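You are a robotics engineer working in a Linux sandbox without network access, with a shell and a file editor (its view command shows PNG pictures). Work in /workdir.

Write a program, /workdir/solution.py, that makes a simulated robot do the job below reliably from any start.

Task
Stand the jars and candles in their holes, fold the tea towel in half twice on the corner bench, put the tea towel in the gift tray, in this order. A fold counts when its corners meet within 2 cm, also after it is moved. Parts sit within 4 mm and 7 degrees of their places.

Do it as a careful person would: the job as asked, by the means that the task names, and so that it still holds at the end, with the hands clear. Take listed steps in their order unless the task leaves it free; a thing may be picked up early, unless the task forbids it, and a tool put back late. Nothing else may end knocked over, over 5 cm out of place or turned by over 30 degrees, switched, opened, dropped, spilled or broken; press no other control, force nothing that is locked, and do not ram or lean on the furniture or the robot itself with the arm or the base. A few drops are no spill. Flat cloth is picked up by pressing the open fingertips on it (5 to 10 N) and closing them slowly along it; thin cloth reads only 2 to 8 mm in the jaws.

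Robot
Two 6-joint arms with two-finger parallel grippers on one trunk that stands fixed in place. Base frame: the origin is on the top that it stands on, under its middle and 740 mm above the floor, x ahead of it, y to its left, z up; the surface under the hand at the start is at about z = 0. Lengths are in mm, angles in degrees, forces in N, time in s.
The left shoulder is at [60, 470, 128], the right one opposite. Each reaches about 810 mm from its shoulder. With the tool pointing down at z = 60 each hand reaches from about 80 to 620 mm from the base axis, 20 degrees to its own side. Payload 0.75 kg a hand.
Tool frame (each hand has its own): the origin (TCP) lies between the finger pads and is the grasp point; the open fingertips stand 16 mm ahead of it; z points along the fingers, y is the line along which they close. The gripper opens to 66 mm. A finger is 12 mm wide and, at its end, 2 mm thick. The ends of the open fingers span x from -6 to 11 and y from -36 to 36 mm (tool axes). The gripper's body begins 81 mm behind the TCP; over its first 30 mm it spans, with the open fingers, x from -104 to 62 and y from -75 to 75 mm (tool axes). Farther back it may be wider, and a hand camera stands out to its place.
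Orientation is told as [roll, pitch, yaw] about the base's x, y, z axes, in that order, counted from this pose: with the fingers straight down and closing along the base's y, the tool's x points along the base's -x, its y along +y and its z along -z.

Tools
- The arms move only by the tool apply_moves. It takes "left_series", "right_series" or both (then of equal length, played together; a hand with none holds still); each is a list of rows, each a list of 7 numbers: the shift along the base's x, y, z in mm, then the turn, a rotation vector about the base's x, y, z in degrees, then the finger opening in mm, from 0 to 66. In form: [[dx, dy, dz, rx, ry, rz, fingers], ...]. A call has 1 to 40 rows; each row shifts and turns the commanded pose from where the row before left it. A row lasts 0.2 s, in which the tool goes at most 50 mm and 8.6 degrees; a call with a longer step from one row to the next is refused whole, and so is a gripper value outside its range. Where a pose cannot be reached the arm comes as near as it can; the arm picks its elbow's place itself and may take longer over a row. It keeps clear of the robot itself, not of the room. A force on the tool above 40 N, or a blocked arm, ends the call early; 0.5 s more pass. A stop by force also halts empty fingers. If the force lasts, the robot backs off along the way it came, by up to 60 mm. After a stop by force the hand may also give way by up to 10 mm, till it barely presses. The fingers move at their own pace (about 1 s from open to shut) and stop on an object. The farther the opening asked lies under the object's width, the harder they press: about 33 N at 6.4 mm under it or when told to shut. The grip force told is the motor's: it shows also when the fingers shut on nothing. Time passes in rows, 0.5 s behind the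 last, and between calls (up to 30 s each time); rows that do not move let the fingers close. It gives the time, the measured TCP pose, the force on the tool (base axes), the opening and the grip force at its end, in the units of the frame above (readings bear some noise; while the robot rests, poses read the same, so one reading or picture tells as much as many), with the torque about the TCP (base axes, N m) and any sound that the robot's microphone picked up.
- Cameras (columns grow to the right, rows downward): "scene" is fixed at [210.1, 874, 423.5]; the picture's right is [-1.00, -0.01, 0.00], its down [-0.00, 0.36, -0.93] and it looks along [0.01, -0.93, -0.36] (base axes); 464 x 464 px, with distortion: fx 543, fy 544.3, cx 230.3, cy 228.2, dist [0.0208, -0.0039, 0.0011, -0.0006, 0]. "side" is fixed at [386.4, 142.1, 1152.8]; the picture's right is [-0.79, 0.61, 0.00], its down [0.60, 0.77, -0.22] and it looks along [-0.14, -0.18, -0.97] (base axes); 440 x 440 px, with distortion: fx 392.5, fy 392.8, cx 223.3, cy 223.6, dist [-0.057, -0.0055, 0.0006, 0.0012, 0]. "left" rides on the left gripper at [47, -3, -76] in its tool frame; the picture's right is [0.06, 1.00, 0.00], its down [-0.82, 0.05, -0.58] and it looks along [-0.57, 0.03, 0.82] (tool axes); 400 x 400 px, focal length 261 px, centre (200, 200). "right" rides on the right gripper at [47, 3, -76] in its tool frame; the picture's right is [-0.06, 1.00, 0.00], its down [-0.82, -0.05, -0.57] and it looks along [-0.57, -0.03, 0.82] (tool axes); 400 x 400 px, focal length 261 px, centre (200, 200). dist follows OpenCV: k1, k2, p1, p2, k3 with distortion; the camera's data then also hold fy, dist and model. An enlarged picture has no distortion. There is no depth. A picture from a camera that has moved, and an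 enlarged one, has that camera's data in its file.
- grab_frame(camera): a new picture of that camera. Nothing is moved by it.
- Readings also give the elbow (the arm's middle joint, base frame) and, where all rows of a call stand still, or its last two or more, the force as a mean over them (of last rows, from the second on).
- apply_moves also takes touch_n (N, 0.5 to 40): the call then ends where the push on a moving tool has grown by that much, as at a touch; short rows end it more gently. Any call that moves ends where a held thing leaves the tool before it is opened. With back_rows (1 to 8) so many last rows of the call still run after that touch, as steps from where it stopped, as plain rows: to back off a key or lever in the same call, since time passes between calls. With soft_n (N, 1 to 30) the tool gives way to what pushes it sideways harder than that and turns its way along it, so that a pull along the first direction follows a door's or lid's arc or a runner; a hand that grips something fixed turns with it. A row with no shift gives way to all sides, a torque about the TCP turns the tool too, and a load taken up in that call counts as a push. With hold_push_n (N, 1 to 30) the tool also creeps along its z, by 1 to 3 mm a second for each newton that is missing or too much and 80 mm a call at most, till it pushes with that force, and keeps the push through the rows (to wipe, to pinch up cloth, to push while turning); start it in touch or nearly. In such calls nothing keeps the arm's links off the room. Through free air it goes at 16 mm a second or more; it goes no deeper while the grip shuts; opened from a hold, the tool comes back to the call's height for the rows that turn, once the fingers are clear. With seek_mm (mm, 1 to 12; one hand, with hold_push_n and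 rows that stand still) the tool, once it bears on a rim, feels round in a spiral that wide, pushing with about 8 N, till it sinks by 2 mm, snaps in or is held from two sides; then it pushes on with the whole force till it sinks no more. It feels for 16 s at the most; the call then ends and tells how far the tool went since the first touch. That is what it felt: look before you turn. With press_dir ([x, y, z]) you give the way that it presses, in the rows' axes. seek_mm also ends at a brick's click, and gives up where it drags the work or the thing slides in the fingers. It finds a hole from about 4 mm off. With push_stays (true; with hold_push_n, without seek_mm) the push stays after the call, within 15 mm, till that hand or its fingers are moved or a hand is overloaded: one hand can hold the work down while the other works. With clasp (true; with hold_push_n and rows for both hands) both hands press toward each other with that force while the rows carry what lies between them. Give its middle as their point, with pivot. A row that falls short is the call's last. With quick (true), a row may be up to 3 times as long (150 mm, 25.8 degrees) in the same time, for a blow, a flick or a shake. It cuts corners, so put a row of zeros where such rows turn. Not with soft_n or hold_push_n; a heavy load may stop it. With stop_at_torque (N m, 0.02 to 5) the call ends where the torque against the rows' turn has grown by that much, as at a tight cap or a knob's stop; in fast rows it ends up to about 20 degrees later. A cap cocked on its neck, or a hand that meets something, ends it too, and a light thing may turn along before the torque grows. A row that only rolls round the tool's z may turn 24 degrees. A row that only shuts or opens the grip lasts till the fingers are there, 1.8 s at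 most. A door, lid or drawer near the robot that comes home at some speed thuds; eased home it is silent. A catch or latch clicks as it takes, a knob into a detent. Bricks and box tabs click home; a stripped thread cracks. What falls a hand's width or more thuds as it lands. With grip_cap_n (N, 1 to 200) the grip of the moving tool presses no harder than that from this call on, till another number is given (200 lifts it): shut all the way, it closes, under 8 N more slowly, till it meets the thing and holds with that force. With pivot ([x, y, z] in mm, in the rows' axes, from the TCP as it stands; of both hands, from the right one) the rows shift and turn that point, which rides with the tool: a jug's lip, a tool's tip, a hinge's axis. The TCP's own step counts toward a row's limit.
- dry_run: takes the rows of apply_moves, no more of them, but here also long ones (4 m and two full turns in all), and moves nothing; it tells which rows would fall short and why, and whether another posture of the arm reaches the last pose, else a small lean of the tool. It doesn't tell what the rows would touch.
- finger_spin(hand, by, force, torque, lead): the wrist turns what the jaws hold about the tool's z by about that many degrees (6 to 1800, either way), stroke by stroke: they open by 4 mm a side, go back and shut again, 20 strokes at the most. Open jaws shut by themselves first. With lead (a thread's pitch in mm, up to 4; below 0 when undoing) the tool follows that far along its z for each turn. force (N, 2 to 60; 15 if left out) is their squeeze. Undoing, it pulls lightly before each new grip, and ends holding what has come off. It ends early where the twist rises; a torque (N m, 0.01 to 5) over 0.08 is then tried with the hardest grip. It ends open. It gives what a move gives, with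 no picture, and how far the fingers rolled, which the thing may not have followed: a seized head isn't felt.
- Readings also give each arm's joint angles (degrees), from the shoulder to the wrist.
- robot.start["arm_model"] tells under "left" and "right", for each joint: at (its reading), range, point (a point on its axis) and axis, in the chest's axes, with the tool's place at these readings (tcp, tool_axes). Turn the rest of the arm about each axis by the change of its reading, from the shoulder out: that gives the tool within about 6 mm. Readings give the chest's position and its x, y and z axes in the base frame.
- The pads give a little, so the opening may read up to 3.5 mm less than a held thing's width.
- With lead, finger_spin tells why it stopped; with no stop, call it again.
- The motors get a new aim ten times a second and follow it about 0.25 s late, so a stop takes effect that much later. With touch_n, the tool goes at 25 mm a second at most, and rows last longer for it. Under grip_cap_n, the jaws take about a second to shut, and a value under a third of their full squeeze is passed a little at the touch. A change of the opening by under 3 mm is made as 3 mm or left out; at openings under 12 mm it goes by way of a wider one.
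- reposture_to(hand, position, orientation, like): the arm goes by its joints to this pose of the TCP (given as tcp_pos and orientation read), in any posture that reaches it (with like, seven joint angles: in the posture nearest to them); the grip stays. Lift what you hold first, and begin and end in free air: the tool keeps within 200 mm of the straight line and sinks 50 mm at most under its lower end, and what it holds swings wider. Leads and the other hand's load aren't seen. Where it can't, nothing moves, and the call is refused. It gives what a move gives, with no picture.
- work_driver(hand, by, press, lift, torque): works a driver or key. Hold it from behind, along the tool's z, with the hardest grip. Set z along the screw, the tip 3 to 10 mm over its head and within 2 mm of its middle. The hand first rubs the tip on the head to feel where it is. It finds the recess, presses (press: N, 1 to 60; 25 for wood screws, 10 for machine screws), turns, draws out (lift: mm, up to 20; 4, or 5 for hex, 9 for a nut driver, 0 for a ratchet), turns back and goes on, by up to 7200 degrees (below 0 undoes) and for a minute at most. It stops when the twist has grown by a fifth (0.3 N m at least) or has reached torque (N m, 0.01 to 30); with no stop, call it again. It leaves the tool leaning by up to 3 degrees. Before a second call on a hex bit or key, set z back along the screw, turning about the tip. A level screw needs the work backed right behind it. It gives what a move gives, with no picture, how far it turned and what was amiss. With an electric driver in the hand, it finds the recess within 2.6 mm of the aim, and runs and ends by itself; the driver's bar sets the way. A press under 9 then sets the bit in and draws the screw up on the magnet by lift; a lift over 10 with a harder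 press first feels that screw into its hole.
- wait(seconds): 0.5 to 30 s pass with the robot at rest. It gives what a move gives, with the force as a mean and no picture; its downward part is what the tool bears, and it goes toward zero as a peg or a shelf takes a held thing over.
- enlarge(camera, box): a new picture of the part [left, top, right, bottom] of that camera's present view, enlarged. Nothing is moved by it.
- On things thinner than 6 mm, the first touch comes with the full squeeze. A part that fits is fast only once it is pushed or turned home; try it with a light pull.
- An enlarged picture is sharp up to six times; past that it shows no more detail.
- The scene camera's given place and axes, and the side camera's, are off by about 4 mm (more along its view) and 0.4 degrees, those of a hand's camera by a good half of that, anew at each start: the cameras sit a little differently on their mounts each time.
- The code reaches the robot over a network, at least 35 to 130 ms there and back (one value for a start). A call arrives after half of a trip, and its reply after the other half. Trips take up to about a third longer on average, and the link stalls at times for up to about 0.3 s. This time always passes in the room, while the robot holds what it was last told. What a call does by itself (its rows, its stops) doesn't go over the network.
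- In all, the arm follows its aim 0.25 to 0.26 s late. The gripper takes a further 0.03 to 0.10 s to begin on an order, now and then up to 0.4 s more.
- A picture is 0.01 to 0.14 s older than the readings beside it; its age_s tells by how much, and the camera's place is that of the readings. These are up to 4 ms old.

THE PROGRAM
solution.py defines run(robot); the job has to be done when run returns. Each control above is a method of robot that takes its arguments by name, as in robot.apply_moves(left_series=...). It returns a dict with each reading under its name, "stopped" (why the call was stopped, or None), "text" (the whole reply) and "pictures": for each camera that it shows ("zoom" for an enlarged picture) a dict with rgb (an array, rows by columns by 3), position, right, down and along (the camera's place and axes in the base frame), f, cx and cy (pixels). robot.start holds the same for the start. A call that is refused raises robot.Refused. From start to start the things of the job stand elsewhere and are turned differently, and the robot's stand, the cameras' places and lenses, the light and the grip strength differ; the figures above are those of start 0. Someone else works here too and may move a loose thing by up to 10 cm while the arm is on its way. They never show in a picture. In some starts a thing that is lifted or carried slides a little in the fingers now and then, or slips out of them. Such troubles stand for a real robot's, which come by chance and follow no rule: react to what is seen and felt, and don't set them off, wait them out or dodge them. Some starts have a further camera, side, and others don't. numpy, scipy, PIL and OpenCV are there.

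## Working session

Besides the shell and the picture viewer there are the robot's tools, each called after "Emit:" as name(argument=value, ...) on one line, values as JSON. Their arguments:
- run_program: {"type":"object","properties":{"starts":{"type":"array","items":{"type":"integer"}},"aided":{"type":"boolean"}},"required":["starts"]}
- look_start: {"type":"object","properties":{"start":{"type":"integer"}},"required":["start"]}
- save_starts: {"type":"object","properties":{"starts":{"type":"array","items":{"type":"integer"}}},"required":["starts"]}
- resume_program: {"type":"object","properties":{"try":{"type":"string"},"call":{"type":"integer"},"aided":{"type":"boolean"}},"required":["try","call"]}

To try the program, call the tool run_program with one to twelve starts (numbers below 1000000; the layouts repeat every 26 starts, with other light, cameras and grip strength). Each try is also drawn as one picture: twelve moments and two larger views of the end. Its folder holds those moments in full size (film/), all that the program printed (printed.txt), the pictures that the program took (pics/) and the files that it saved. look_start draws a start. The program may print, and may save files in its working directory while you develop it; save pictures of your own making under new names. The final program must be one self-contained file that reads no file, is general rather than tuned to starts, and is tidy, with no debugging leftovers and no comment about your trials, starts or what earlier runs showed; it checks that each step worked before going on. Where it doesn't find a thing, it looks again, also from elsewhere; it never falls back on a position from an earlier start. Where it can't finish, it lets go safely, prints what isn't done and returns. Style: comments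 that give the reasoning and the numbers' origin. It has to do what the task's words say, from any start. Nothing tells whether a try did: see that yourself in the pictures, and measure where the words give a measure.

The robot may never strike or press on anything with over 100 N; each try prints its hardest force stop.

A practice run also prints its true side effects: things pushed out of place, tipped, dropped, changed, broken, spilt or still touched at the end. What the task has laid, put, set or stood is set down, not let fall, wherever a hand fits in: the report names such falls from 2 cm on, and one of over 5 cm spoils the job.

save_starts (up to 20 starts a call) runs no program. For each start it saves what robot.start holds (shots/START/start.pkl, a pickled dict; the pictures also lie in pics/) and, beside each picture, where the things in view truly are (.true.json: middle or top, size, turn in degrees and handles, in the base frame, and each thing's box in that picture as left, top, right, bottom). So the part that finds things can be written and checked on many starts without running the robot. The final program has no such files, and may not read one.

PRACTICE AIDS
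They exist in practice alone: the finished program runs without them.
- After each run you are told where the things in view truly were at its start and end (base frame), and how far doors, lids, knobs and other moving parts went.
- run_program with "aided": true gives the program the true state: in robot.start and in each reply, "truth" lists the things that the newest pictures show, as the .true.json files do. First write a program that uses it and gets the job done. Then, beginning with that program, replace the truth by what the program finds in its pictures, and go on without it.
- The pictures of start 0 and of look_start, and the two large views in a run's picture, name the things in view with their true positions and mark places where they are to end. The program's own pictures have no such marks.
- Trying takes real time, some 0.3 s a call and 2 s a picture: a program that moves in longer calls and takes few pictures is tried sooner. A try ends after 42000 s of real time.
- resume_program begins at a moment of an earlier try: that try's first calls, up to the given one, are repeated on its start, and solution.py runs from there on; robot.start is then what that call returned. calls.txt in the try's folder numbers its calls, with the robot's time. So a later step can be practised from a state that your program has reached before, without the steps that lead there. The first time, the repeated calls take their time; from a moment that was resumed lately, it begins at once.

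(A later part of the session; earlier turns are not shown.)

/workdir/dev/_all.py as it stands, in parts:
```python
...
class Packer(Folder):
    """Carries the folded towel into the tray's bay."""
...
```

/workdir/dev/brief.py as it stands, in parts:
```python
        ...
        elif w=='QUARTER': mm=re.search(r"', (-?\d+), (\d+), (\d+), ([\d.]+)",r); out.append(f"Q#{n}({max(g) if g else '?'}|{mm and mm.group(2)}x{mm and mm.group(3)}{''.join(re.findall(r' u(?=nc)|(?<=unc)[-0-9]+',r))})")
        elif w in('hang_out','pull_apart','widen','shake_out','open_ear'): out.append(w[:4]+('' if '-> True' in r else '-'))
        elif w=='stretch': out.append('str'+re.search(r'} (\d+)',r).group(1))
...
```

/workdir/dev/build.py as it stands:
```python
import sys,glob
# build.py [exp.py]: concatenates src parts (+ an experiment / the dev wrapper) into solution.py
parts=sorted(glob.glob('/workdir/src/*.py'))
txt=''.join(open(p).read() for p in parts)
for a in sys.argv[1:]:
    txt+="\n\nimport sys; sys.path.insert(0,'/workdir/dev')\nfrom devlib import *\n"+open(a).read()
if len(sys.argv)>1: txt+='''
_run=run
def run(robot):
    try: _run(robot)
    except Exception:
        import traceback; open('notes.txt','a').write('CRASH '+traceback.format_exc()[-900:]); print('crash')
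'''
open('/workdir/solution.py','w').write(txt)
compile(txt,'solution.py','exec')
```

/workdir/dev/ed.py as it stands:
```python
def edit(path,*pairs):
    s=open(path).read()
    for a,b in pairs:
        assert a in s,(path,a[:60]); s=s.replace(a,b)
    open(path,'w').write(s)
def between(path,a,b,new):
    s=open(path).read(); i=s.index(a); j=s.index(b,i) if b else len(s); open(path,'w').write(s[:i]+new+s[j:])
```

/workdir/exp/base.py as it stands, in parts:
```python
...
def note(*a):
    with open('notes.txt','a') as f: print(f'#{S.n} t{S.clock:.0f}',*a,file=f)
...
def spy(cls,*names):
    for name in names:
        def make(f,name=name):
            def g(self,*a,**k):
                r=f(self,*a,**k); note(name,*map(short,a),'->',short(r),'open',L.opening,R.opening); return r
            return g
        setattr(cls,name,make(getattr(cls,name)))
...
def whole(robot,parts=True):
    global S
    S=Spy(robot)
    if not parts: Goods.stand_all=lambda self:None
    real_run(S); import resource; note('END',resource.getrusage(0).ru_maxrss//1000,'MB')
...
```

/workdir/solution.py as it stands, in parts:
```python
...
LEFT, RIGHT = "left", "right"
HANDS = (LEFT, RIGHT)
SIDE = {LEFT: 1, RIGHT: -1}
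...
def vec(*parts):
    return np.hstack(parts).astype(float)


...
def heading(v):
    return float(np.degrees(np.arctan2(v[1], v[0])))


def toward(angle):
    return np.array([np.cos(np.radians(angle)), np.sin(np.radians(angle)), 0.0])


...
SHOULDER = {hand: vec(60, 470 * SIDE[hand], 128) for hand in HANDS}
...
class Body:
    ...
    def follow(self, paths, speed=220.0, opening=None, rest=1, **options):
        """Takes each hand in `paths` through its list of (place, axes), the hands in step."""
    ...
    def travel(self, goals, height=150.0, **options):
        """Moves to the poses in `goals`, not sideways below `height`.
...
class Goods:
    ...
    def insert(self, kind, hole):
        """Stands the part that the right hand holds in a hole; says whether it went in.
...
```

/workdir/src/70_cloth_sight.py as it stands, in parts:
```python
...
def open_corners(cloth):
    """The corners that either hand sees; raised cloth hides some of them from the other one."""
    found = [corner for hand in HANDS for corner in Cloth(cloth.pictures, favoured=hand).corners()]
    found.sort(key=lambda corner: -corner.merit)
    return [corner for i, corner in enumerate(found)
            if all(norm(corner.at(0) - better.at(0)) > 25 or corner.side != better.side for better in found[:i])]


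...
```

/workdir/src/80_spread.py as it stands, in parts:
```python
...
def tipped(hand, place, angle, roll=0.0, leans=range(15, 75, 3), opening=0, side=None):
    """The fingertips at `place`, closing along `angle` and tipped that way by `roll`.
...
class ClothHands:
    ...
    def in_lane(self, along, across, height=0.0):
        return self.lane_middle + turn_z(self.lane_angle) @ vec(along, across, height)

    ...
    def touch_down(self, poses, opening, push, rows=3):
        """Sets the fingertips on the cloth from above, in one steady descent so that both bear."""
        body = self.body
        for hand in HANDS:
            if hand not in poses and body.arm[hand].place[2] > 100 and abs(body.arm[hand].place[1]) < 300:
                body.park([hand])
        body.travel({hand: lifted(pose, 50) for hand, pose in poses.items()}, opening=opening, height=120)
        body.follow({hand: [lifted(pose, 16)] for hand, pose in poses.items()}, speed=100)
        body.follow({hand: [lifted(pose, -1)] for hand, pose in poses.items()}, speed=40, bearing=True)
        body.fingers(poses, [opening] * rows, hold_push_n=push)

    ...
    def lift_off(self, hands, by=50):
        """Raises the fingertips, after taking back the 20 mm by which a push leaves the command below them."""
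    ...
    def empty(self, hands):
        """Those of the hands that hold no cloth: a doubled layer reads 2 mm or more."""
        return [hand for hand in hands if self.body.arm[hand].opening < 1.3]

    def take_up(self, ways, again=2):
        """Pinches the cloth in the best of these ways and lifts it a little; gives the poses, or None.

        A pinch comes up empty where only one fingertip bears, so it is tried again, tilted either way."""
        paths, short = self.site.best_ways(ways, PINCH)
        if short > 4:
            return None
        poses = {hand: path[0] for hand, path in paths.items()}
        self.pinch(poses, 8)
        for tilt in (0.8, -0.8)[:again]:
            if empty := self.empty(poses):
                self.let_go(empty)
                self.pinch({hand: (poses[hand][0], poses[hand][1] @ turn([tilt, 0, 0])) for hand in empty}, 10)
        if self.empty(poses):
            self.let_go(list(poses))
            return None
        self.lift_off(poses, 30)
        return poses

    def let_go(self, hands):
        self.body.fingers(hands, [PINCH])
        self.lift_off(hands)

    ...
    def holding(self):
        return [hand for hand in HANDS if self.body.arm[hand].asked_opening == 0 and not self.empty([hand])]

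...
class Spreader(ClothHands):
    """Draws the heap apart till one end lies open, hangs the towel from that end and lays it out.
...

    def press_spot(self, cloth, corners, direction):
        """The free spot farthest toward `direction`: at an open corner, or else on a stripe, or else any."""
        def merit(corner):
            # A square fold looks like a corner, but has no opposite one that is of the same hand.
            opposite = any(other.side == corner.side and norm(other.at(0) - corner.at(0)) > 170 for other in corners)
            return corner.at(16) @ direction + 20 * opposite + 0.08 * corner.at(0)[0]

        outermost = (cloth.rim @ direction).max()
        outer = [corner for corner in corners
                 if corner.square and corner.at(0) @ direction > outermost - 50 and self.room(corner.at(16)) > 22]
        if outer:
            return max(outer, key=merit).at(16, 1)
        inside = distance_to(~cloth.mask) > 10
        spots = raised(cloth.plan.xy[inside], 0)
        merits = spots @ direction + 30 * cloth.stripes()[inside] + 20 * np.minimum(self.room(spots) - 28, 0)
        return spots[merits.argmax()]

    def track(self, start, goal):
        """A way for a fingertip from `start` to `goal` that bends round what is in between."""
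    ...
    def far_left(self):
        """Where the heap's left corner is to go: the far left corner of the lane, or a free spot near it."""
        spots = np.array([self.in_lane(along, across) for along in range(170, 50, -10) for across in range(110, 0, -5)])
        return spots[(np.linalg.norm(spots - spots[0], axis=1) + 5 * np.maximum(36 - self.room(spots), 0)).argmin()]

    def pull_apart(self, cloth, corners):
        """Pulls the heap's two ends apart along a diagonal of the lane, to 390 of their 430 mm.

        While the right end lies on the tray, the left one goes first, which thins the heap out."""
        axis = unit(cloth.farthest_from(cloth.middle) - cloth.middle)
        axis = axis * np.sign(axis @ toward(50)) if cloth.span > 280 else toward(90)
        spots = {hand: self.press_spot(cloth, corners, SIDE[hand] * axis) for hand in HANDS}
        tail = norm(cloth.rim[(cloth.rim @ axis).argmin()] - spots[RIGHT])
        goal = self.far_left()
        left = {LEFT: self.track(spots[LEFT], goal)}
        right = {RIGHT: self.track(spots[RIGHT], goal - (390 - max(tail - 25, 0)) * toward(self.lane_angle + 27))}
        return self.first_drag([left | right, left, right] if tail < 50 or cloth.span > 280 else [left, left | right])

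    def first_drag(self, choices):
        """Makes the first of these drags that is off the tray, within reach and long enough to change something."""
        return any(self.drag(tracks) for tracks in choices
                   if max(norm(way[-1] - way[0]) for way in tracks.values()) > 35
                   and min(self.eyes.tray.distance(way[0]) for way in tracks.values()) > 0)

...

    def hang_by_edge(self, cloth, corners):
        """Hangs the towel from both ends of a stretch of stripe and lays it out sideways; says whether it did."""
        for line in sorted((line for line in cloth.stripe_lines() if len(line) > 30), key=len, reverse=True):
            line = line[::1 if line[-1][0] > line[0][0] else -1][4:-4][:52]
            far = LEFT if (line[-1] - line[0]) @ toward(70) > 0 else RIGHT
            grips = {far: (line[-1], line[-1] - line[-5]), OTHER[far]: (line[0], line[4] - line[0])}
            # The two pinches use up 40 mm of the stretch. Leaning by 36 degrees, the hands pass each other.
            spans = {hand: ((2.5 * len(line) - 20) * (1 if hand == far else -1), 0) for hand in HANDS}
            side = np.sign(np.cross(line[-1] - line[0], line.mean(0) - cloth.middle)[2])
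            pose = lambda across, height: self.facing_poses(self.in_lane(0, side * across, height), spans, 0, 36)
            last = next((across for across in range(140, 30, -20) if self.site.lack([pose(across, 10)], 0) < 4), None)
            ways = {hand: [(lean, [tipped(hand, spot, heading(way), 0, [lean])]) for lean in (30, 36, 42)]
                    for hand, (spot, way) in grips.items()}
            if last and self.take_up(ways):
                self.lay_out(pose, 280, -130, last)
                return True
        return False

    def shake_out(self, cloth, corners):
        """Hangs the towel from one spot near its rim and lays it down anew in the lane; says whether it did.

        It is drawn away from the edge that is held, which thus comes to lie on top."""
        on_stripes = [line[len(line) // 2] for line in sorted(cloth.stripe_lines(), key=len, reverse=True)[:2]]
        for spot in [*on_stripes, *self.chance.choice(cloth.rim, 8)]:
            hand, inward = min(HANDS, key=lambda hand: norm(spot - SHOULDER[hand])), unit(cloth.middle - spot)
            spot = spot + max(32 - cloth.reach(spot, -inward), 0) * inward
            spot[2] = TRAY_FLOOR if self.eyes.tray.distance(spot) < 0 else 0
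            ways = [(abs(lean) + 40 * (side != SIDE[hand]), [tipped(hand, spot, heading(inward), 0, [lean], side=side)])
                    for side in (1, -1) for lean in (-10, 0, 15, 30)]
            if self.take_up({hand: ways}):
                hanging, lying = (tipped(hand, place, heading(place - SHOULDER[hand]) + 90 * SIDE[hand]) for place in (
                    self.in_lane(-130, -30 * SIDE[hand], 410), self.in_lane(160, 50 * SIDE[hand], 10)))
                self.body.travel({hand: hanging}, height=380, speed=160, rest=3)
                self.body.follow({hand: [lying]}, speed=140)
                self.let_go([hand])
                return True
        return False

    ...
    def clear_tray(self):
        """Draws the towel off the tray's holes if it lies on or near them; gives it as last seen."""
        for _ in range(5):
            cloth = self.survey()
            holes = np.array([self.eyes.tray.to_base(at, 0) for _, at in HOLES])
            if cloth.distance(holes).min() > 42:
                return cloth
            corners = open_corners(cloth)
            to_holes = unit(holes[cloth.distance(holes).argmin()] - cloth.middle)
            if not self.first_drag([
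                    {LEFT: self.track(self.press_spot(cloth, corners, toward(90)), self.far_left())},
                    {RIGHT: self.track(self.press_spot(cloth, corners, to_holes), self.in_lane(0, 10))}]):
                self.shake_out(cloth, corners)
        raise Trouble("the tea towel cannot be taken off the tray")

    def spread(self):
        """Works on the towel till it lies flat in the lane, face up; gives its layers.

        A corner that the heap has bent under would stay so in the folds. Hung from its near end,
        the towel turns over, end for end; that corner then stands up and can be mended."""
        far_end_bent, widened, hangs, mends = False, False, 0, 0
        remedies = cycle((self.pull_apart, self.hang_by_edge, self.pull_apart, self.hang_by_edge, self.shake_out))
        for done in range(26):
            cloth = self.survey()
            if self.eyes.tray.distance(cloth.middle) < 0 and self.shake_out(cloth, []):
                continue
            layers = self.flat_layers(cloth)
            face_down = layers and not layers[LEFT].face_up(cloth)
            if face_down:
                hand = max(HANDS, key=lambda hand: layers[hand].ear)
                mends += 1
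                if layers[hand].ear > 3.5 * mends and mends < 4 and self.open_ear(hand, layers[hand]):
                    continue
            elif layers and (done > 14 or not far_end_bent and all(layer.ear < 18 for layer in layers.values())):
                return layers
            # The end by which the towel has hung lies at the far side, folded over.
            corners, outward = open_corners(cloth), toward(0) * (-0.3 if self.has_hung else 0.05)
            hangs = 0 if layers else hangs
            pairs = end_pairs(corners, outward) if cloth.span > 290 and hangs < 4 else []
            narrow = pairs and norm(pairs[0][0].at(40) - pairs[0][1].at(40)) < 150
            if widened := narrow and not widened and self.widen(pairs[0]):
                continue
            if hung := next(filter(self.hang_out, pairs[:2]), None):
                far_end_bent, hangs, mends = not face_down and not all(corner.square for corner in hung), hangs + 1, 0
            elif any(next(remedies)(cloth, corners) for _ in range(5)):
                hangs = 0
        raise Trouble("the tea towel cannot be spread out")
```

```bash
cd /workdir && cat > /tmp/e.py <<'EOF'
import sys; sys.path.insert(0,'/workdir/dev')
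from ed import *
p='/workdir/src/80_spread.py'
edit(p,
("""            if hand not in poses and body.arm[hand].place[2] > 100 and abs(body.arm[hand].place[1]) < 300:
""","""            if hand not in [*poses, *self.holding()] and abs(body.arm[hand].place[1]) < 300:
"""),
("""        if self.empty(poses):
            self.let_go(list(poses))
            return None
        self.lift_off(poses, 30)
        return poses
""","""        if not self.empty(poses):
            self.lift_off(poses, 30)
        if self.empty(poses):
            self.let_go(list(poses))
            return None
        return poses
"""),
("    def pull_apart(self, cloth, corners):","    def pull_apart(self, cloth):"),
("""        spots = {hand: self.press_spot(cloth, corners, SIDE[hand] * axis) for hand in HANDS}
""","""        spots = {hand: self.press_spot(cloth, SIDE[hand] * axis) for hand in HANDS}
"""),
("    def press_spot(self, cloth, corners, direction):","    def press_spot(self, cloth, direction):"),
("""        outermost = (cloth.rim @ direction).max()
""","""        corners, outermost = open_corners(cloth), (cloth.rim @ direction).max()
"""),
("    def hang_by_edge(self, cloth, corners):","    def hang_by_edge(self, cloth):"),
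("for lean in (30, 36, 42)]","for lean in (12, 21, 30, 36, 42)]"),
("    def shake_out(self, cloth, corners):","    def shake_out(self, cloth):"),
("""                hanging, lying = (tipped(hand, place, heading(place - SHOULDER[hand]) + 90 * SIDE[hand]) for place in (
                    self.in_lane(-130, -30 * SIDE[hand], 410), self.in_lane(160, 50 * SIDE[hand], 10)))
                self.body.travel({hand: hanging}, height=380, speed=160, rest=3)
                self.body.follow({hand: [lying]}, speed=140)
""","""                places = (vec(spot[:2], 410), self.in_lane(-130, -30 * SIDE[hand], 410),
                          self.in_lane(160, 50 * SIDE[hand], 10))
                above, hanging, lying = (tipped(hand, place, heading(place - SHOULDER[hand]) + 90 * SIDE[hand])
                                         for place in places)
                self.body.travel({hand: above}, speed=160)
                self.body.travel({hand: hanging}, speed=160, rest=3)
                self.body.follow({hand: [lying]}, speed=140)
"""),
("""            corners = open_corners(cloth)
            to_holes""","""            to_holes"""),
("""            if not self.first_drag([
                    {LEFT: self.track(self.press_spot(cloth, corners, toward(90)), self.far_left())},
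                    {RIGHT: self.track(self.press_spot(cloth, corners, to_holes), self.in_lane(0, 10))}]):
                self.shake_out(cloth, corners)
""","""            if not self.first_drag([{LEFT: self.track(self.press_spot(cloth, toward(90)), self.far_left())},
                                    {RIGHT: self.track(self.press_spot(cloth, to_holes), self.in_lane(0, 10))}]):
                self.shake_out(cloth)
"""),
("self.shake_out(cloth, [])","self.shake_out(cloth)"),
("if cloth.span > 290 and hangs < 4 else []","if cloth.span > 290 and hangs < 3 else []"),
("""            elif any(next(remedies)(cloth, corners) for _ in range(5)):
                hangs = 0
""","""            elif hangs and self.hang_by_edge(cloth) or any(next(remedies)(cloth) for _ in range(2)):
                hangs = 0
"""),
)
EOF
python3 /tmp/e.py && python3 dev/build.py && python3 dev/lint.py; awk 'length>120' solution.py; sed -n 1,400p src/70_cloth_sight.py
```

```text
unused ['__init__']
unused local in_hand {'self'}
unused local shifts_seen {'self'}


# ---------------------------------------------------------------- seeing the towel

# The towel and its print, measured in pictures: a stripe along each long edge, and six columns
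# of three trees between them, which all point across the towel the same way.
LENGTH, WIDTH = 390.0, 270.0
STRIPE_INSET, STRIPE_WIDTH = 18.6, 10.0
TREE_COLUMNS, TREE_ROWS = 32.5 + 65.0 * np.arange(6), -68.5 + 66.0 * np.arange(3)
HALF_TREE = np.array([[26, 0], [11, 8.7], [10.4, 4.4], [-1, 12.3], [-1.7, 6.9], [-13.8, 16], [-13.7, 3.3], [-19, 3.1]])
TREE = np.vstack([HALF_TREE, HALF_TREE[:0:-1] * [1, -1]])
TREE_AREA = 665.0


def border(mask):
    """The cells along the mask's longest outline, anticlockwise."""
    return max(cv2.findContours(mask.astype(np.uint8), cv2.RETR_EXTERNAL, cv2.CHAIN_APPROX_NONE)[0], key=len)[::-1, 0]


def smooth_mean(image, weight, sigma):
    """The weighted mean around each cell; worked out at an eighth of the size, for speed."""
    small = lambda full: blur(cv2.resize(full.astype(np.float32), None, fx=1 / 8, fy=1 / 8,
                                         interpolation=cv2.INTER_AREA), sigma / 8)
    overall = (image * weight).sum() / max(weight.sum(), 1)
    return cv2.resize((small(image * weight) + 1e-3 * overall) / (small(weight) + 1e-3), image.shape[::-1])


def cloth_colours(picture, plan, height):
    """Per cell: how white it is (0 on the bench, 1 on the towel), and whether it is red or green."""
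    seen = plan.draw(picture.lens, shrink(picture.free, 2), height) > 0.99
    warmth, yellow, redness, light = (plan.draw(picture.lens, channel, height) for channel in (
        blur(picture.warmth, 0.6), picture.yellow, picture.redness, picture.light))
    red = seen & (yellow < -0.45) & (redness > 0.4) & (light > 14)
    green = seen & (yellow > 0.25) & (redness < -0.22) & (warmth < 0) & (light > 14)
    pale = seen & (abs(yellow) < 0.15) & (abs(warmth) < 0.25) & (light > 45)
    # White and bench differ little, and by the light: both are measured here, in and around the
    # print, from which hardly any white lies farther than 40 mm.
    away = distance_to((red | green) & (blur(pale, 12) > 0.3))
    plain, white = pale & (away > 40) & (abs(warmth) < 0.09), pale & (away > 6) & (away < 12)
    blue = plan.draw(picture.lens, blur(picture.rgb[..., 2], 0.5), height)

    def toward_white(channel, bench, usual):
        above = channel - smooth_mean(channel, bench, 40)
        return above / (max(np.median(above[white]), usual / 2) if white.sum() > 300 else usual)

    cool = toward_white(-warmth, plain & (warmth > smooth_mean(warmth, plain, 40) - 0.04), 0.1)
    bright = toward_white(np.log(blue + 3), plain & (blue > 0.97 * smooth_mean(blue, plain, 40)), 0.3)
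    # Shade warms the white, yet leaves it brighter than the bench; only folds are darker than that.
    # Where it is overexposed, it has no colour to go by.
    whiteness = np.maximum(cool, (cool + np.minimum(bright, 1)) / 2) * (pale & (away < 75))
    whiteness[seen & (light > 245) & (bright > 0.6) & (away < 40)] = 1
    # Both inks are dark in blue, and their true edge lies halfway down to that.
    dark = seen & (blue < 0.62 * cv2.dilate(cv2.erode(blue, disc(1)), disc(7)))
    red, green = (shrink(ink, 2) | dark & grow(ink, 2) for ink in (red, green))
    return np.dstack([whiteness.astype(np.float16), red, green]), seen


class Cloth:
    """The towel from above, at 1 mm a cell.

    Each cell comes from the picture that shows it finest, or from the `favoured` hand's if that shows it."""

    plan = Plan((20, -620), (640, 480), 1.0)

    def __init__(self, pictures, height=2.0, favoured=None):
        colours, best = np.zeros(self.plan.shape + (3,), np.float16), np.zeros(self.plan.shape, np.float32)
        for picture in pictures:
            if not hasattr(picture, "drawn"):
                drawn, seen = cloth_colours(picture, self.plan, height)
                x, y, rise = picture.lens.place - height * UP
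                squared = (self.plan.xy[:1, :, 0] - x) ** 2 + (self.plan.xy[:, :1, 1] - y) ** 2 + rise ** 2
                picture.drawn = drawn, seen * (picture.lens.focal * rise / squared).astype(np.float32)
            fineness = picture.drawn[1] * (100 if picture.hand == favoured else 1)
            colours[fineness > best] = picture.drawn[0][fineness > best]
            best = np.maximum(best, fineness)
        self.pictures = pictures
        self.seen = best > 0
        white, red, green = np.moveaxis(colours > 0.5, -1, 0)
        white = grow(shrink(white, 1), 1)
        ink = (red | green) & grow(white, 20)
        whole = pieces(grow(shrink(shrink(grow(white | ink, 5), 5), 2), 2), 2000)
        whole = max(whole, key=lambda piece: min((piece & ink).sum(), (piece & white).sum()), default=white & False)
        self.mask = ndimage.binary_fill_holes(whole)
        self.red, self.ink = red & grow(self.mask, 2), ink & grow(self.mask, 2)

    def at(self, mask, points):
        return sample(mask.astype(np.float32), self.plan.cell(points))

    def distance(self, points):
        return sample(distance_to(self.mask), self.plan.cell(points), 200.0)

    @property
    def middle(self):
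        return vec(self.plan.xy[self.mask].mean(0), 0)

    @property
    def rim(self):
        return raised(self.plan.place(border(self.mask)), 0)

    def farthest_from(self, place):
        rim = self.rim
        return rim[np.linalg.norm(rim - place, axis=1).argmax()]

    @property
    def span(self):
        end = self.farthest_from(self.middle)
        return norm(self.farthest_from(end) - end)

    @property
    def whole(self):
        return self.mask.any() and not (grow(self.mask, 5) & ~self.seen).any()

    def shift_from(self, earlier, place, within=16):
        """How far the print around that place lies beside where an earlier view has it; None if it does not match.

        Unlike the finding of trees, this works on rippled cloth too."""
        def window(mask, half):
            return cv2.getRectSubPix(blur(mask, 1.0), (2 * half + 1,) * 2, tuple(self.plan.cell(place)))

        nearness = np.exp(-(np.mgrid[-100:101, -100:101] ** 2).sum(0) / 90 ** 2).astype(np.float32)
        weight, ink = nearness * window(shrink(self.seen, 3), 100), window(self.ink, 100)
        misfits = cv2.matchTemplate(window(earlier.ink, 100 + within), ink, cv2.TM_SQDIFF, mask=weight)
        misfit, _, best, _ = cv2.minMaxLoc(misfits)
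        # A true match leaves a misfit of 0.1 to 0.4 of the print, a false one 0.85 or more.
        return vec(within - vec(best), 0) if misfit < 0.7 * ((weight * ink) ** 2).sum() else None

    def stripes(self):
        """The red that has smooth sides, as a tree has not, or is longer than a tree."""
        found = np.zeros_like(self.red)
        for piece in pieces(self.red, 150):
            cells = np.argwhere(piece).astype(np.float32)
            _, sides, _ = cv2.minAreaRect(cells)
            thick = distance_to(~piece).max()
            if max(sides) > 58 or (max(sides) > 26 and thick < 8 and len(cells) > 1.45 * thick * max(sides)):
                found |= piece
        return found

    def trees(self):
        """Place and heading of each tree that shows whole and undistorted, so on flat cloth."""
        stencil = Plan((-45, -45), (45, 45), 0.5)
        shape = cv2.fillPoly(np.zeros(stencil.shape, np.float32), [stencil.cell(TREE).round().astype(np.int32)], 1)
        found = []
        for piece in pieces(self.ink, 0.7 * TREE_AREA):
            points = self.plan.xy[piece]
            if len(points) > 1.5 * TREE_AREA:
                continue
            middle = points.mean(0)
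            inside = lambda angle: sample(shape, stencil.cell((points - middle) @ turn_z(angle)[:2, :2])).sum()
            angle = max(range(0, 360, 6), key=inside)
            angle = max(range(angle - 4, angle + 5), key=inside)
            if inside(angle) > 0.7 * (len(points) + TREE_AREA - inside(angle)):
                found.append((vec(middle, 0), angle))
        return found

    def trace_stripe(self, start, way):
        """The stripe's middle line in steps of 5 mm, as far as it is even and nearly straight."""
        line, offsets, red = [start], np.arange(-12, 12.1, 0.5), self.red.astype(np.float32)
        while len(line) < LENGTH / 5:
            ahead, across = line[-1] + 5 * way, np.cross(UP, way)
            runs, _ = ndimage.label(sample(red, self.plan.cell(ahead + offsets[:, None] * across)) > 0.5)
            run = offsets[runs == runs[len(runs) // 2]]
            if not runs[len(runs) // 2] or abs(np.ptp(run) - STRIPE_WIDTH) > 3.5 or abs(run.mean()) > 2:
                break
            line.append(ahead + run.mean() * across)
            way = unit(2 * way + unit(line[-1] - line[max(len(line) - 4, 0)]))
        return np.array(line)

    def stripe_lines(self):
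        """The middle lines of the even stretches of stripe."""
        red, lines = self.plan.xy[self.red], []
        seeds = self.plan.xy[self.stripes() & (abs(distance_to(~self.red) - STRIPE_WIDTH / 2) < 1.2)]
        while len(seeds):
            seed = seeds[len(seeds) // 2]
            near = red[np.linalg.norm(red - seed, axis=1) < 14]
            start, way = vec(near.mean(0), 0), vec(np.linalg.eigh(np.cov(near.T))[1][:, 1], 0)
            line = np.vstack([self.trace_stripe(start, -way)[:0:-1], self.trace_stripe(start, way)])
            seeds = seeds[np.linalg.norm(seeds[:, None] - np.vstack([seed, line[:, :2]]), axis=2).min(1) > 8]
            if len(line) > 6:
                lines.append(line)
        return lines

    def reach(self, start, way):
        """How far the cloth goes on from `start`."""
        on_cloth = self.at(self.mask, start + np.arange(0, 150, 0.5)[:, None] * way) > 0.5
        return 0.5 * np.cumprod(on_cloth).sum()

    def corners(self):
        """The ends of those stripes that have their hem open beside them and run out at the outline."""
        found = []
        for whole, order, side in product(self.stripe_lines(), (1, -1), (1, -1)):
            line = whole[::order]
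            ways = ndimage.uniform_filter1d(np.gradient(line, axis=0), 5, axis=0, mode="nearest") / 5
            cloth = lambda inward: self.at(self.mask, line + inward * side * np.cross(UP, ways)) > 0.5
            hem_open = np.convolve(cloth(-10) & cloth(24) & ~cloth(-26), np.ones(4), "valid") == 4
            if hem_open.any():
                first = hem_open.argmax()
                behind = [self.reach(line[first] + inward * side * np.cross(UP, ways[first]), -ways[first])
                          for inward in (-10, 0, 20, 40)]
                square = behind[1] < 22 and abs(behind[0] - behind[1]) < 6
                start = behind[1] if square else max(behind)
                if start < 90:
                    found.append(Corner(line[first:], start, side, square))
        return found


class Corner:
    """A corner with its stripe, which lies open from `start` to `length` mm from the towel's end.

    `side` is 1 if the towel lies to the left of that stripe, else -1."""

    def __init__(self, line, start, side, square):
        self.line, self.start, self.side, self.square = line, start, side, square
        self.run = start + vec(0, np.cumsum(np.linalg.norm(np.diff(line, axis=0), axis=1)))
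        self.length = self.run[-1]
        self.merit = min(self.length - start, 110) - 0.5 * start + 30 * square

    def on_line(self, u):
        return vec([np.interp(u, self.run, column) for column in self.line.T])

    def way(self, u=0.0):
        u = min(max(u, self.start + 15), self.length - 15)
        return unit(self.on_line(u + 15) - self.on_line(u - 15))

    def at(self, u, inward=0.0):
        way = self.way(u)
        return self.on_line(u) + min(u - self.start, 0) * way + inward * self.side * np.cross(UP, way)


def open_corners(cloth):
    """The corners that either hand sees; raised cloth hides some of them from the other one."""
    found = [corner for hand in HANDS for corner in Cloth(cloth.pictures, favoured=hand).corners()]
    found.sort(key=lambda corner: -corner.merit)
    return [corner for i, corner in enumerate(found)
            if all(norm(corner.at(0) - better.at(0)) > 25 or corner.side != better.side for better in found[:i])]


class Layer:
    """A flat stretch of the towel in its own measures: u from one end, v from its middle line."""

    def __init__(self, own, places):
        self.own, self.places = own, places
        a, b = own - own.mean(0), (places - places.mean(0))[:, :2]
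        self.angle = heading(((a * b).sum(), (a[:, 0] * b[:, 1] - a[:, 1] * b[:, 0]).sum()))
        self.u, self.v = toward(self.angle), toward(self.angle + 90)
        # The weave shears by a few degrees; that is allowed for as far as the trees tell of it.
        rigid = np.array([self.u, self.v])
        self.weave = rigid + np.linalg.solve(a.T @ a + 2000 * np.eye(2), a.T @ (raised(b, 0) - a @ rigid))
        self.origin = places.mean(0) - own.mean(0) @ self.weave
        self.misfit = places - self.origin - own @ self.weave
        self.shear = wrap(heading(self.weave[0]) - heading(self.weave[1]) + 90)
        # How much of a corner at u = 0 is missing from the outline, once that has been measured.
        self.ear = 0.0

    def counted_from(self, u):
        return Layer(self.own - [u, 0], self.places)

    def face_up(self, cloth):
        """The trees are red and green by turns. On the face they point left, seen from the end with red corners."""
        turns = np.round(self.own[:, 0] / np.diff(TREE_COLUMNS)[0] - 0.5) + (abs(self.own[:, 1]) < 30)
        red_corners = ((cloth.at(cloth.red, self.places) - 0.5) * (-1) ** turns).sum() > 0
        return red_corners == (self.own[0, 1] in TREE_ROWS)

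    def shift_at(self, place, trees, within):
        """How far the layer has moved at that place, by these trees as seen anew; None if none is its own."""
        pairs = [(old, new - old, wrap(2 * (angle - heading(self.weave[1]))) / 2)
                 for new, angle in trees for old in self.places if norm(new - old) < within]
        if not pairs:
            return None
        olds, shifts, turns = map(np.array, zip(*pairs))
        weights = (np.linalg.norm(olds - place, axis=1) + 30) ** -3
        weights /= weights.sum()
        levers = olds - weights @ olds
        # A tree's heading tells as much about a turn as its place does on a lever of 25 mm.
        moments = np.cross(levers, shifts)[:, 2] + 25 ** 2 * np.radians(turns)
        turned = weights @ moments / (weights @ (levers ** 2).sum(1) + 25 ** 2)
        return weights @ shifts + turned * np.cross(UP, place - weights @ olds)

    def at(self, u, v):
        """Where that point of the cloth lies, going mostly by the trees nearest to it."""
        own = np.stack(np.broadcast_arrays(u, v), -1)
        weights = (((own[..., None, :] - self.own) ** 2).sum(-1) + 30 ** 2) ** -2.0
        return self.origin + own @ self.weave + weights @ self.misfit / weights.sum(-1)[..., None]


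def top_layer(cloth, way):
    """The largest set of trees that stand as printed, as a layer whose u runs most nearly along `way`.

    Its first column is taken for the towel's first."""
    trees = cloth.trees()
    places = np.array([place for place, _ in trees])
    pitch = vec(np.diff(TREE_COLUMNS)[0], np.diff(TREE_ROWS)[0])
    best = []
    for first, (_, angle) in enumerate(trees):
        alike = np.array([abs(wrap(other - angle)) < 15 for _, other in trees])
        grid, across = {first: np.zeros(2)}, angle
        # Grown from tree to neighbouring tree, so that a slight bend does not add up.
        for _ in range(6):
            for known, new in product(list(grid), np.flatnonzero(alike)):
                step = (places[new] - places[known]) @ np.array([toward(across - 90), toward(across)]).T
                cells = np.round(step / pitch)
                if new not in grid and abs(cells).max() == 1 and norm(step - cells * pitch) < 6 + 2 * (len(grid) < 2):
                    grid[new] = grid[known] + cells
            if len(grid) > 1:
                across = Layer(np.array(list(grid.values())) * pitch, places[list(grid)]).angle + 90
        best = max(best, list(grid.items()), key=len)
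    if len(best) < 2:
        return None
    cells, places = np.array([cell for _, cell in best]), places[[index for index, _ in best]]
    cells -= cells.min(0)
    if cells[:, 1].max() > 2:
        return None

    def stripes_shown(layer):
        return sum(cloth.at(cloth.red, layer.at(np.arange(10, 180, 5), side * (WIDTH / 2 - STRIPE_INSET))).mean()
                   for side in (1, -1))

    sign = np.sign(Layer(cells * pitch, places).u @ way)
    us = TREE_COLUMNS[0] + (sign * cells[:, 0] - (sign * cells[:, 0]).min()) * pitch[0]
    return max((Layer(np.c_[us, sign * TREE_ROWS[cells[:, 1].astype(int) + row]], places)
                for row in range(3 - int(cells[:, 1].max()))), key=stripes_shown)
```

```bash
cd /workdir && sed -i 's/elif hangs and self.hang_by_edge(cloth)/elif hangs > 1 and self.hang_by_edge(cloth)/' src/80_spread.py && cat > exp/n1.py <<'EOF'
class Enough(BaseException): pass
_sv=Spreader.survey
def sv(self):
    if S.clock>2000: raise Enough
    return _sv(self)
Spreader.survey=sv
_nb=Packer.neat_in_bay
_count=[0]
def nb(self):
    r=_nb(self); _count[0]+=1; note('INBAY',r); return r and _count[0]>1
Packer.neat_in_bay=nb
spy(ClothHands,'take_up')
def run(robot):
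    try: whole(robot)
    except Enough: note('ABORT')
EOF
grep -n "corners\b" exp/base.py | head; python3 dev/build.py exp/base.py exp/n1.py
```

```text
22:    try: C=S.corners()
```

Emit:
run_program(starts=[111,119,125,126], aided=true)

```text
start 111: the program ran to its end; ended at 1708 s after 861 calls; force stops 0; side effects: none; picture: runs/165_start111/film.png
truly, at the start (base frame, mm): gift tray middle [410.0, -368.0, 12.0], turned -85.0 degrees; jam jar middle [321.0, 388.0, 33.0], turned -86.0 degrees; jam jar middle [395.0, 393.0, 33.0], turned -86.0 degrees; jam jar middle [456.0, 390.0, 33.0], turned 130.0 degrees; beeswax candle middle [326.0, 320.0, 41.0], turned -86.0 degrees; beeswax candle middle [393.0, 310.0, 41.0], turned -76.0 degrees; beeswax candle middle [473.0, 330.0, 41.0], turned -86.0 degrees; tea towel middle [447.0, 113.0, 21.0], its own corners [[483.0, 220.0, 1.0], [398.0, 103.0, 1.0], [431.0, -8.0, 1.0], [537.0, 187.0, 2.0]], 19% lying open; corner bench top [350.0, 28.0, 0.0], turned -90.0 degrees; gift tray top [353.0, -373.0, 6.0], turned -85.0 degrees; plywood goods board middle [397.0, 361.0, 5.0], turned -86.0 degrees
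truly, at the end (base frame, mm): gift tray middle [411.0, -367.0, 12.0], turned -85.0 degrees; jam jar middle [533.0, -356.0, 33.0], turned 147.0 degrees; jam jar middle [526.0, -282.0, 33.0], turned 149.0 degrees; jam jar middle [540.0, -431.0, 33.0], turned -7.0 degrees; beeswax candle middle [481.0, -436.0, 41.0], turned 167.0 degrees; beeswax candle middle [473.0, -362.0, 41.0], turned 175.0 degrees; beeswax candle middle [466.0, -287.0, 41.0], turned 153.0 degrees; tea towel middle [354.0, -372.0, 10.0], its own corners [[286.0, -457.0, 8.0], [285.0, -461.0, 10.0], [283.0, -461.0, 14.0], [291.0, -470.0, 13.0]], 27% lying open; corner bench top [350.0, 28.0, 0.0], turned -90.0 degrees; gift tray top [355.0, -373.0, 6.0], turned -85.0 degrees; plywood goods board middle [397.0, 361.0, 5.0], turned -86.0 degrees; green t-shirt middle [429.0, 560.0, 35.0], its own corners (two of the hem, then the upper outer ends) [[331.0, 538.0, 2.0], [421.0, 525.0, 1.0], [500.0, 489.0, 1.0], [394.0, 658.0, 1.0]], the middle of its top edge [526.0, 599.0, 8.0], 22% lying open

start 119: the program ran to its end; ended at 2041 s after 1014 calls; force stops 0; side effects: none; picture: runs/165_start119/film.png
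truly, at the start (base frame, mm): gift tray middle [385.0, -462.0, 12.0], turned -112.0 degrees; jam jar middle [306.0, 294.0, 33.0], turned -90.0 degrees; jam jar middle [388.0, 305.0, 33.0], turned 83.0 degrees; jam jar middle [420.0, 224.0, 33.0], turned 87.0 degrees; beeswax candle middle [482.0, 265.0, 41.0], turned -106.0 degrees; beeswax candle middle [368.0, 247.0, 41.0], turned 40.0 degrees; beeswax candle middle [466.0, 350.0, 35.0], turned -143.0 degrees; tea towel middle [417.0, -98.0, 22.0], its own corners [[440.0, 14.0, 2.0], [373.0, -111.0, 1.0], [432.0, -214.0, 1.0], [514.0, -32.0, 1.0]], 22% lying open; corner bench top [350.0, -72.0, 0.0], turned -90.0 degrees; gift tray top [332.0, -441.0, 6.0], turned -112.0 degrees; plywood goods board middle [380.0, 262.0, 5.0], turned -90.0 degrees
truly, at the end (base frame, mm): gift tray middle [386.0, -462.0, 12.0], turned -112.0 degrees; jam jar middle [527.0, -439.0, 33.0], turned 155.0 degrees; jam jar middle [471.0, -577.0, 33.0], turned 16.0 degrees; jam jar middle [499.0, -509.0, 33.0], turned -88.0 degrees; beeswax candle middle [472.0, -416.0, 41.0], turned 116.0 degrees; beeswax candle middle [415.0, -555.0, 41.0], turned -85.0 degrees; beeswax candle middle [443.0, -486.0, 41.0], turned 80.0 degrees; tea towel middle [378.0, -4.0, 15.0], its own corners [[322.0, 21.0, 1.0], [417.0, 47.0, 4.0], [318.0, 112.0, 8.0], [307.0, -127.0, 1.0]], 34% lying open; corner bench top [350.0, -72.0, 0.0], turned -90.0 degrees; gift tray top [333.0, -440.0, 6.0], turned -112.0 degrees; plywood goods board middle [380.0, 262.0, 5.0], turned -90.0 degrees; green t-shirt middle [428.0, 460.0, 35.0], its own corners (two of the hem, then the upper outer ends) [[331.0, 439.0, 2.0], [421.0, 425.0, 1.0], [500.0, 389.0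, 1.0], [394.0, 558.0, 1.0]], the middle of its top edge [526.0, 499.0, 8.0], 22% lying open

start 125: the program ran to its end; ended at 1688 s after 830 calls; force stops 0; side effects: none; picture: runs/165_start125/film.png
truly, at the start (base frame, mm): gift tray middle [326.0, -363.0, 12.0], turned 108.0 degrees; jam jar middle [289.0, 301.0, 33.0], turned 97.0 degrees; jam jar middle [381.0, 309.0, 33.0], turned -88.0 degrees; jam jar middle [440.0, 326.0, 33.0], turned -110.0 degrees; beeswax candle middle [320.0, 254.0, 41.0], turned -118.0 degrees; beeswax candle middle [384.0, 241.0, 41.0], turned -88.0 degrees; beeswax candle middle [434.0, 222.0, 41.0], turned -12.0 degrees; tea towel middle [475.0, -61.0, 21.0], its own corners [[501.0, 56.0, 2.0], [413.0, -67.0, 1.0], [435.0, -168.0, 1.0], [551.0, -5.0, 1.0]], 24% lying open; corner bench top [350.0, -72.0, 0.0], turned -90.0 degrees; gift tray top [380.0, -346.0, 6.0], turned 108.0 degrees; plywood goods board middle [383.0, 277.0, 5.0], turned -88.0 degrees; green t-shirt middle [428.0, 460.0, 35.0], its own corners (two of the hem, then the upper outer ends) [[331.0, 439.0, 2.0], [421.0, 425.0, 1.0], [500.0, 389.0, 1.0], [394.0, 558.0, 1.0]], the middle of its top edge [526.0, 499.0, 8.0], 22% lying open
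truly, at the end (base frame, mm): gift tray middle [327.0, -364.0, 12.0], turned 107.0 degrees; jam jar middle [232.0, -471.0, 33.0], turned -17.0 degrees; jam jar middle [189.0, -327.0, 33.0], turned -144.0 degrees; jam jar middle [210.0, -399.0, 33.0], turned 83.0 degrees; beeswax candle middle [290.0, -454.0, 41.0], turned 147.0 degrees; beeswax candle middle [246.0, -310.0, 41.0], turned -157.0 degrees; beeswax candle middle [268.0, -382.0, 41.0], turned -116.0 degrees; tea towel middle [325.0, 8.0, 10.0], its own corners [[160.0, -58.0, 1.0], [403.0, -53.0, 11.0], [452.0, 128.0, 1.0], [231.0, -21.0, 1.0]], 44% lying open; corner bench top [350.0, -72.0, 0.0], turned -90.0 degrees; gift tray top [381.0, -347.0, 6.0], turned 107.0 degrees; plywood goods board middle [382.0, 277.0, 5.0], turned -88.0 degrees; green t-shirt middle [428.0, 460.0, 35.0], its own corners (two of the hem, then the upper outer ends) [[331.0, 439.0, 2.0], [421.0, 425.0, 1.0], [500.0, 389.0, 1.0], [394.0, 558.0, 1.0]], the middle of its top edge [526.0, 499.0, 8.0], 22% lying open
Stopped: the tea towel cannot be spread out. Not done: fold the tea towel twice and put it in the tray; put the tray back and check it.

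start 126: the program ran to its end; ended at 1323 s after 721 calls; force stops 0; side effects: none; picture: runs/165_start126/film.png
truly, at the start (base frame, mm): gift tray middle [336.0, -287.0, 12.0], turned 164.0 degrees; jam jar middle [262.0, 286.0, 33.0], turned -81.0 degrees; jam jar middle [335.0, 298.0, 33.0], turned -81.0 degrees; jam jar middle [408.0, 310.0, 33.0], turned -81.0 degrees; beeswax candle middle [377.0, 229.0, 41.0], turned -38.0 degrees; beeswax candle middle [313.0, 234.0, 41.0], turned -169.0 degrees; beeswax candle middle [419.0, 243.0, 41.0], turned -81.0 degrees; tea towel middle [373.0, 5.0, 21.0], its own corners [[387.0, 121.0, 2.0], [318.0, -9.0, 1.0], [394.0, -110.0, 1.0], [404.0, 79.0, 1.0]], 24% lying open; corner bench top [300.0, -22.0, 0.0], turned -90.0 degrees; gift tray top [351.0, -232.0, 6.0], turned 164.0 degrees; plywood goods board middle [340.0, 267.0, 5.0], turned -81.0 degrees
truly, at the end (base frame, mm): gift tray middle [333.0, -288.0, 12.0], turned 165.0 degrees; jam jar middle [374.0, -426.0, 33.0], turned 164.0 degrees; jam jar middle [229.0, -387.0, 33.0], turned 136.0 degrees; jam jar middle [301.0, -407.0, 33.0], turned 144.0 degrees; beeswax candle middle [317.0, -348.0, 41.0], turned -143.0 degrees; beeswax candle middle [389.0, -368.0, 41.0], turned 63.0 degrees; beeswax candle middle [245.0, -329.0, 41.0], turned -152.0 degrees; tea towel middle [344.0, -220.0, 10.0], its own corners [[408.0, -303.0, 7.0], [411.0, -302.0, 10.0], [397.0, -322.0, 10.0], [399.0, -322.0, 14.0]], 28% lying open; corner bench top [300.0, -22.0, 0.0], turned -90.0 degrees; gift tray top [348.0, -233.0, 6.0], turned 165.0 degrees; plywood goods board middle [340.0, 267.0, 5.0], turned -81.0 degrees; green t-shirt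 middle [378.0, 510.0, 35.0], its own corners (two of the hem, then the upper outer ends) [[281.0, 489.0, 2.0], [371.0, 475.0, 1.0], [450.0, 439.0, 1.0], [344.0, 608.0, 1.0]], the middle of its top edge [476.0, 549.0, 8.0], 22% lying open
```

```bash
cd /workdir; sed -i "s/elif w in('hang_out','pull_apart','widen','shake_out','open_ear'): out.append(w\[:4\]+/elif w in('hang_out','pull_apart','widen','shake_out','open_ear','hang_by_edge'): out.append(('EDGE' if w=='hang_by_edge' else w[:4])+/" dev/brief.py; python3 dev/brief.py 165
```

```text
111: |#288 pull hang F#326(1.8,2.8) str24 F#340(-2.5,-1.7) H#355(5,3|m8) H#363(4,4|m7) SLIP#372 ['fold_again', 'fold_over', 'sweep'] 65.9 0.4 set_down H#376(4,2|m8) Q#408(27|144x206 u17) draw_top_over Q#418(21|143x206 u10) Q#426(21|143x204 u11) take_quarter Q#458(24|145x206 u15) draw_top_over Q#468(18|146x202 u5) REACH#475 right row 26: joint 5 at its end (1 is at the sho STOP#483 stopped in row 3 (right hand): the held thing lef STOP#490 stopped in row 3 (right hand): the held thing lef shak pull EDGE- pull- EDGE- shak pull EDGE- pull EDGE- shak hang- pull hang hang EDGE hang hang Fv#670(-0.8,1.3) hang hang- hang hang Fv#723(-0.2,0.8) hang F#738(1.6,1.6) str20 F#750(-4.1,-3.6) H#765(17,6|m8) H#773(16,6|m12) Q#805(7|144x201 u2) Q#813(7|141x200 u1) take_quarter Q#846(20|141x213 u11) draw_top_over Q#856(14|141x207 u4) Q#860(14|142x208 u4) END t1708
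119: |#281 pull hang F#315(3.1,2.9) hang Fv#330(-0.7,-0.1) open Fv#341(-0.6,-0.1) hang F#356(0.9,1.3) str17 F#368(-0.5,-2.1) H#383(6,2|m7) H#391(6,2|m6) Q#423(14|142x202 u9) Q#431(12|140x203 u9) take_quarter Q#464(85|138x209 u10) REACH#471 right row 26: joint 5 at its end (1 is at the sho shak pull EDGE- pull EDGE- shak pull EDGE- pull EDGE- shak pull EDGE hang hang F#632(0.8,-0.2) str12 F#644(-1.5,-1.2) H#659(28,11|m18) hang pull EDGE hang hang Fv#738(-1.7,-0.1) hang F#753(2.9,3.3) str28 F#767(-5.4,-5.1) str11 F#780(-1.4,-1.3) str11 F#792(-3.2,-3.0) H#807(9,4|m9) H#815(9,3|m11) Q#847(9|140x203 u1) Q#855(9|138x208 u1) take_quarter Q#888(51|155x215 u46) draw_top_over Q#898(32|150x212 u28) STOP#905 stopped in row 6 (right hand): the held thing lef draw_top_over Q#908(19|141x210 u10) REACH#915 right row 26: joint 5 at its end (1 is at the sho shak pull EDGE- pull wide EDGE shak
125: |#288 pull hang F#319(1.9,2.0) str21 F#332(-2.3,-2.0) H#347(10,4|m4) H#355(8,4|m7) Q#388(10|141x202 u3) Q#396(9|138x205 u4) take_quarter Q#428(14|141x204 u8) shak pull EDGE- pull STOP#482 stopped in row 5 (left hand): the held thing left EDGE hang wide STOP#535 stopped in row 6 (right hand): the held thing lef hang wide hang REACH#579 left  row 1: joint 2 at its end (1 is at the shou REACH#585 left  row 4: joint 2 at its end (1 is at the shou EDGE- shak pull EDGE- pull EDGE- shak pull EDGE- pull EDGE- shak pull EDGE- pull EDGE- shak pull EDGE- pull hang hang EDGE- EDGE- STOP#783 stopped in row 3 (right hand): the held thing lef shak wide pull TROUBLE#820 the tea towel cannot be spread out set_down END t1688
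126: |#363 pull hang F#394(1.4,2.1) str21 F#406(-3.2,-2.5) H#421(4,3|m7) H#429(4,2|m7) STOP#439 stopped in row 4 (right hand): the held thing lef SLIP#439 ['fold_again', 'fold_over', 'carry'] 65.9 1.0 set_down H#443(4,2|m7) Q#475(19|143x206 u8) Q#483(16|141x204 u7) take_quarter Q#515(11|143x206 u9) REACH#522 right row 25: joint 5 at its end (1 is at the sho REACH#523 right row 1: joint 5 at its end (1 is at the shou REACH#524 right row 1: joint 5 at its end (1 is at the shou shak hang hang F#602(0.3,0.5) str13 F#614(-4.1,-3.8) H#629(8,3|m8) H#637(7,3|m8) Q#669(26|146x201 u1) Q#677(28|144x204 u0) take_quarter Q#709(24|151x202 u0) Q#720(24|152x201 u2) END t1323
```

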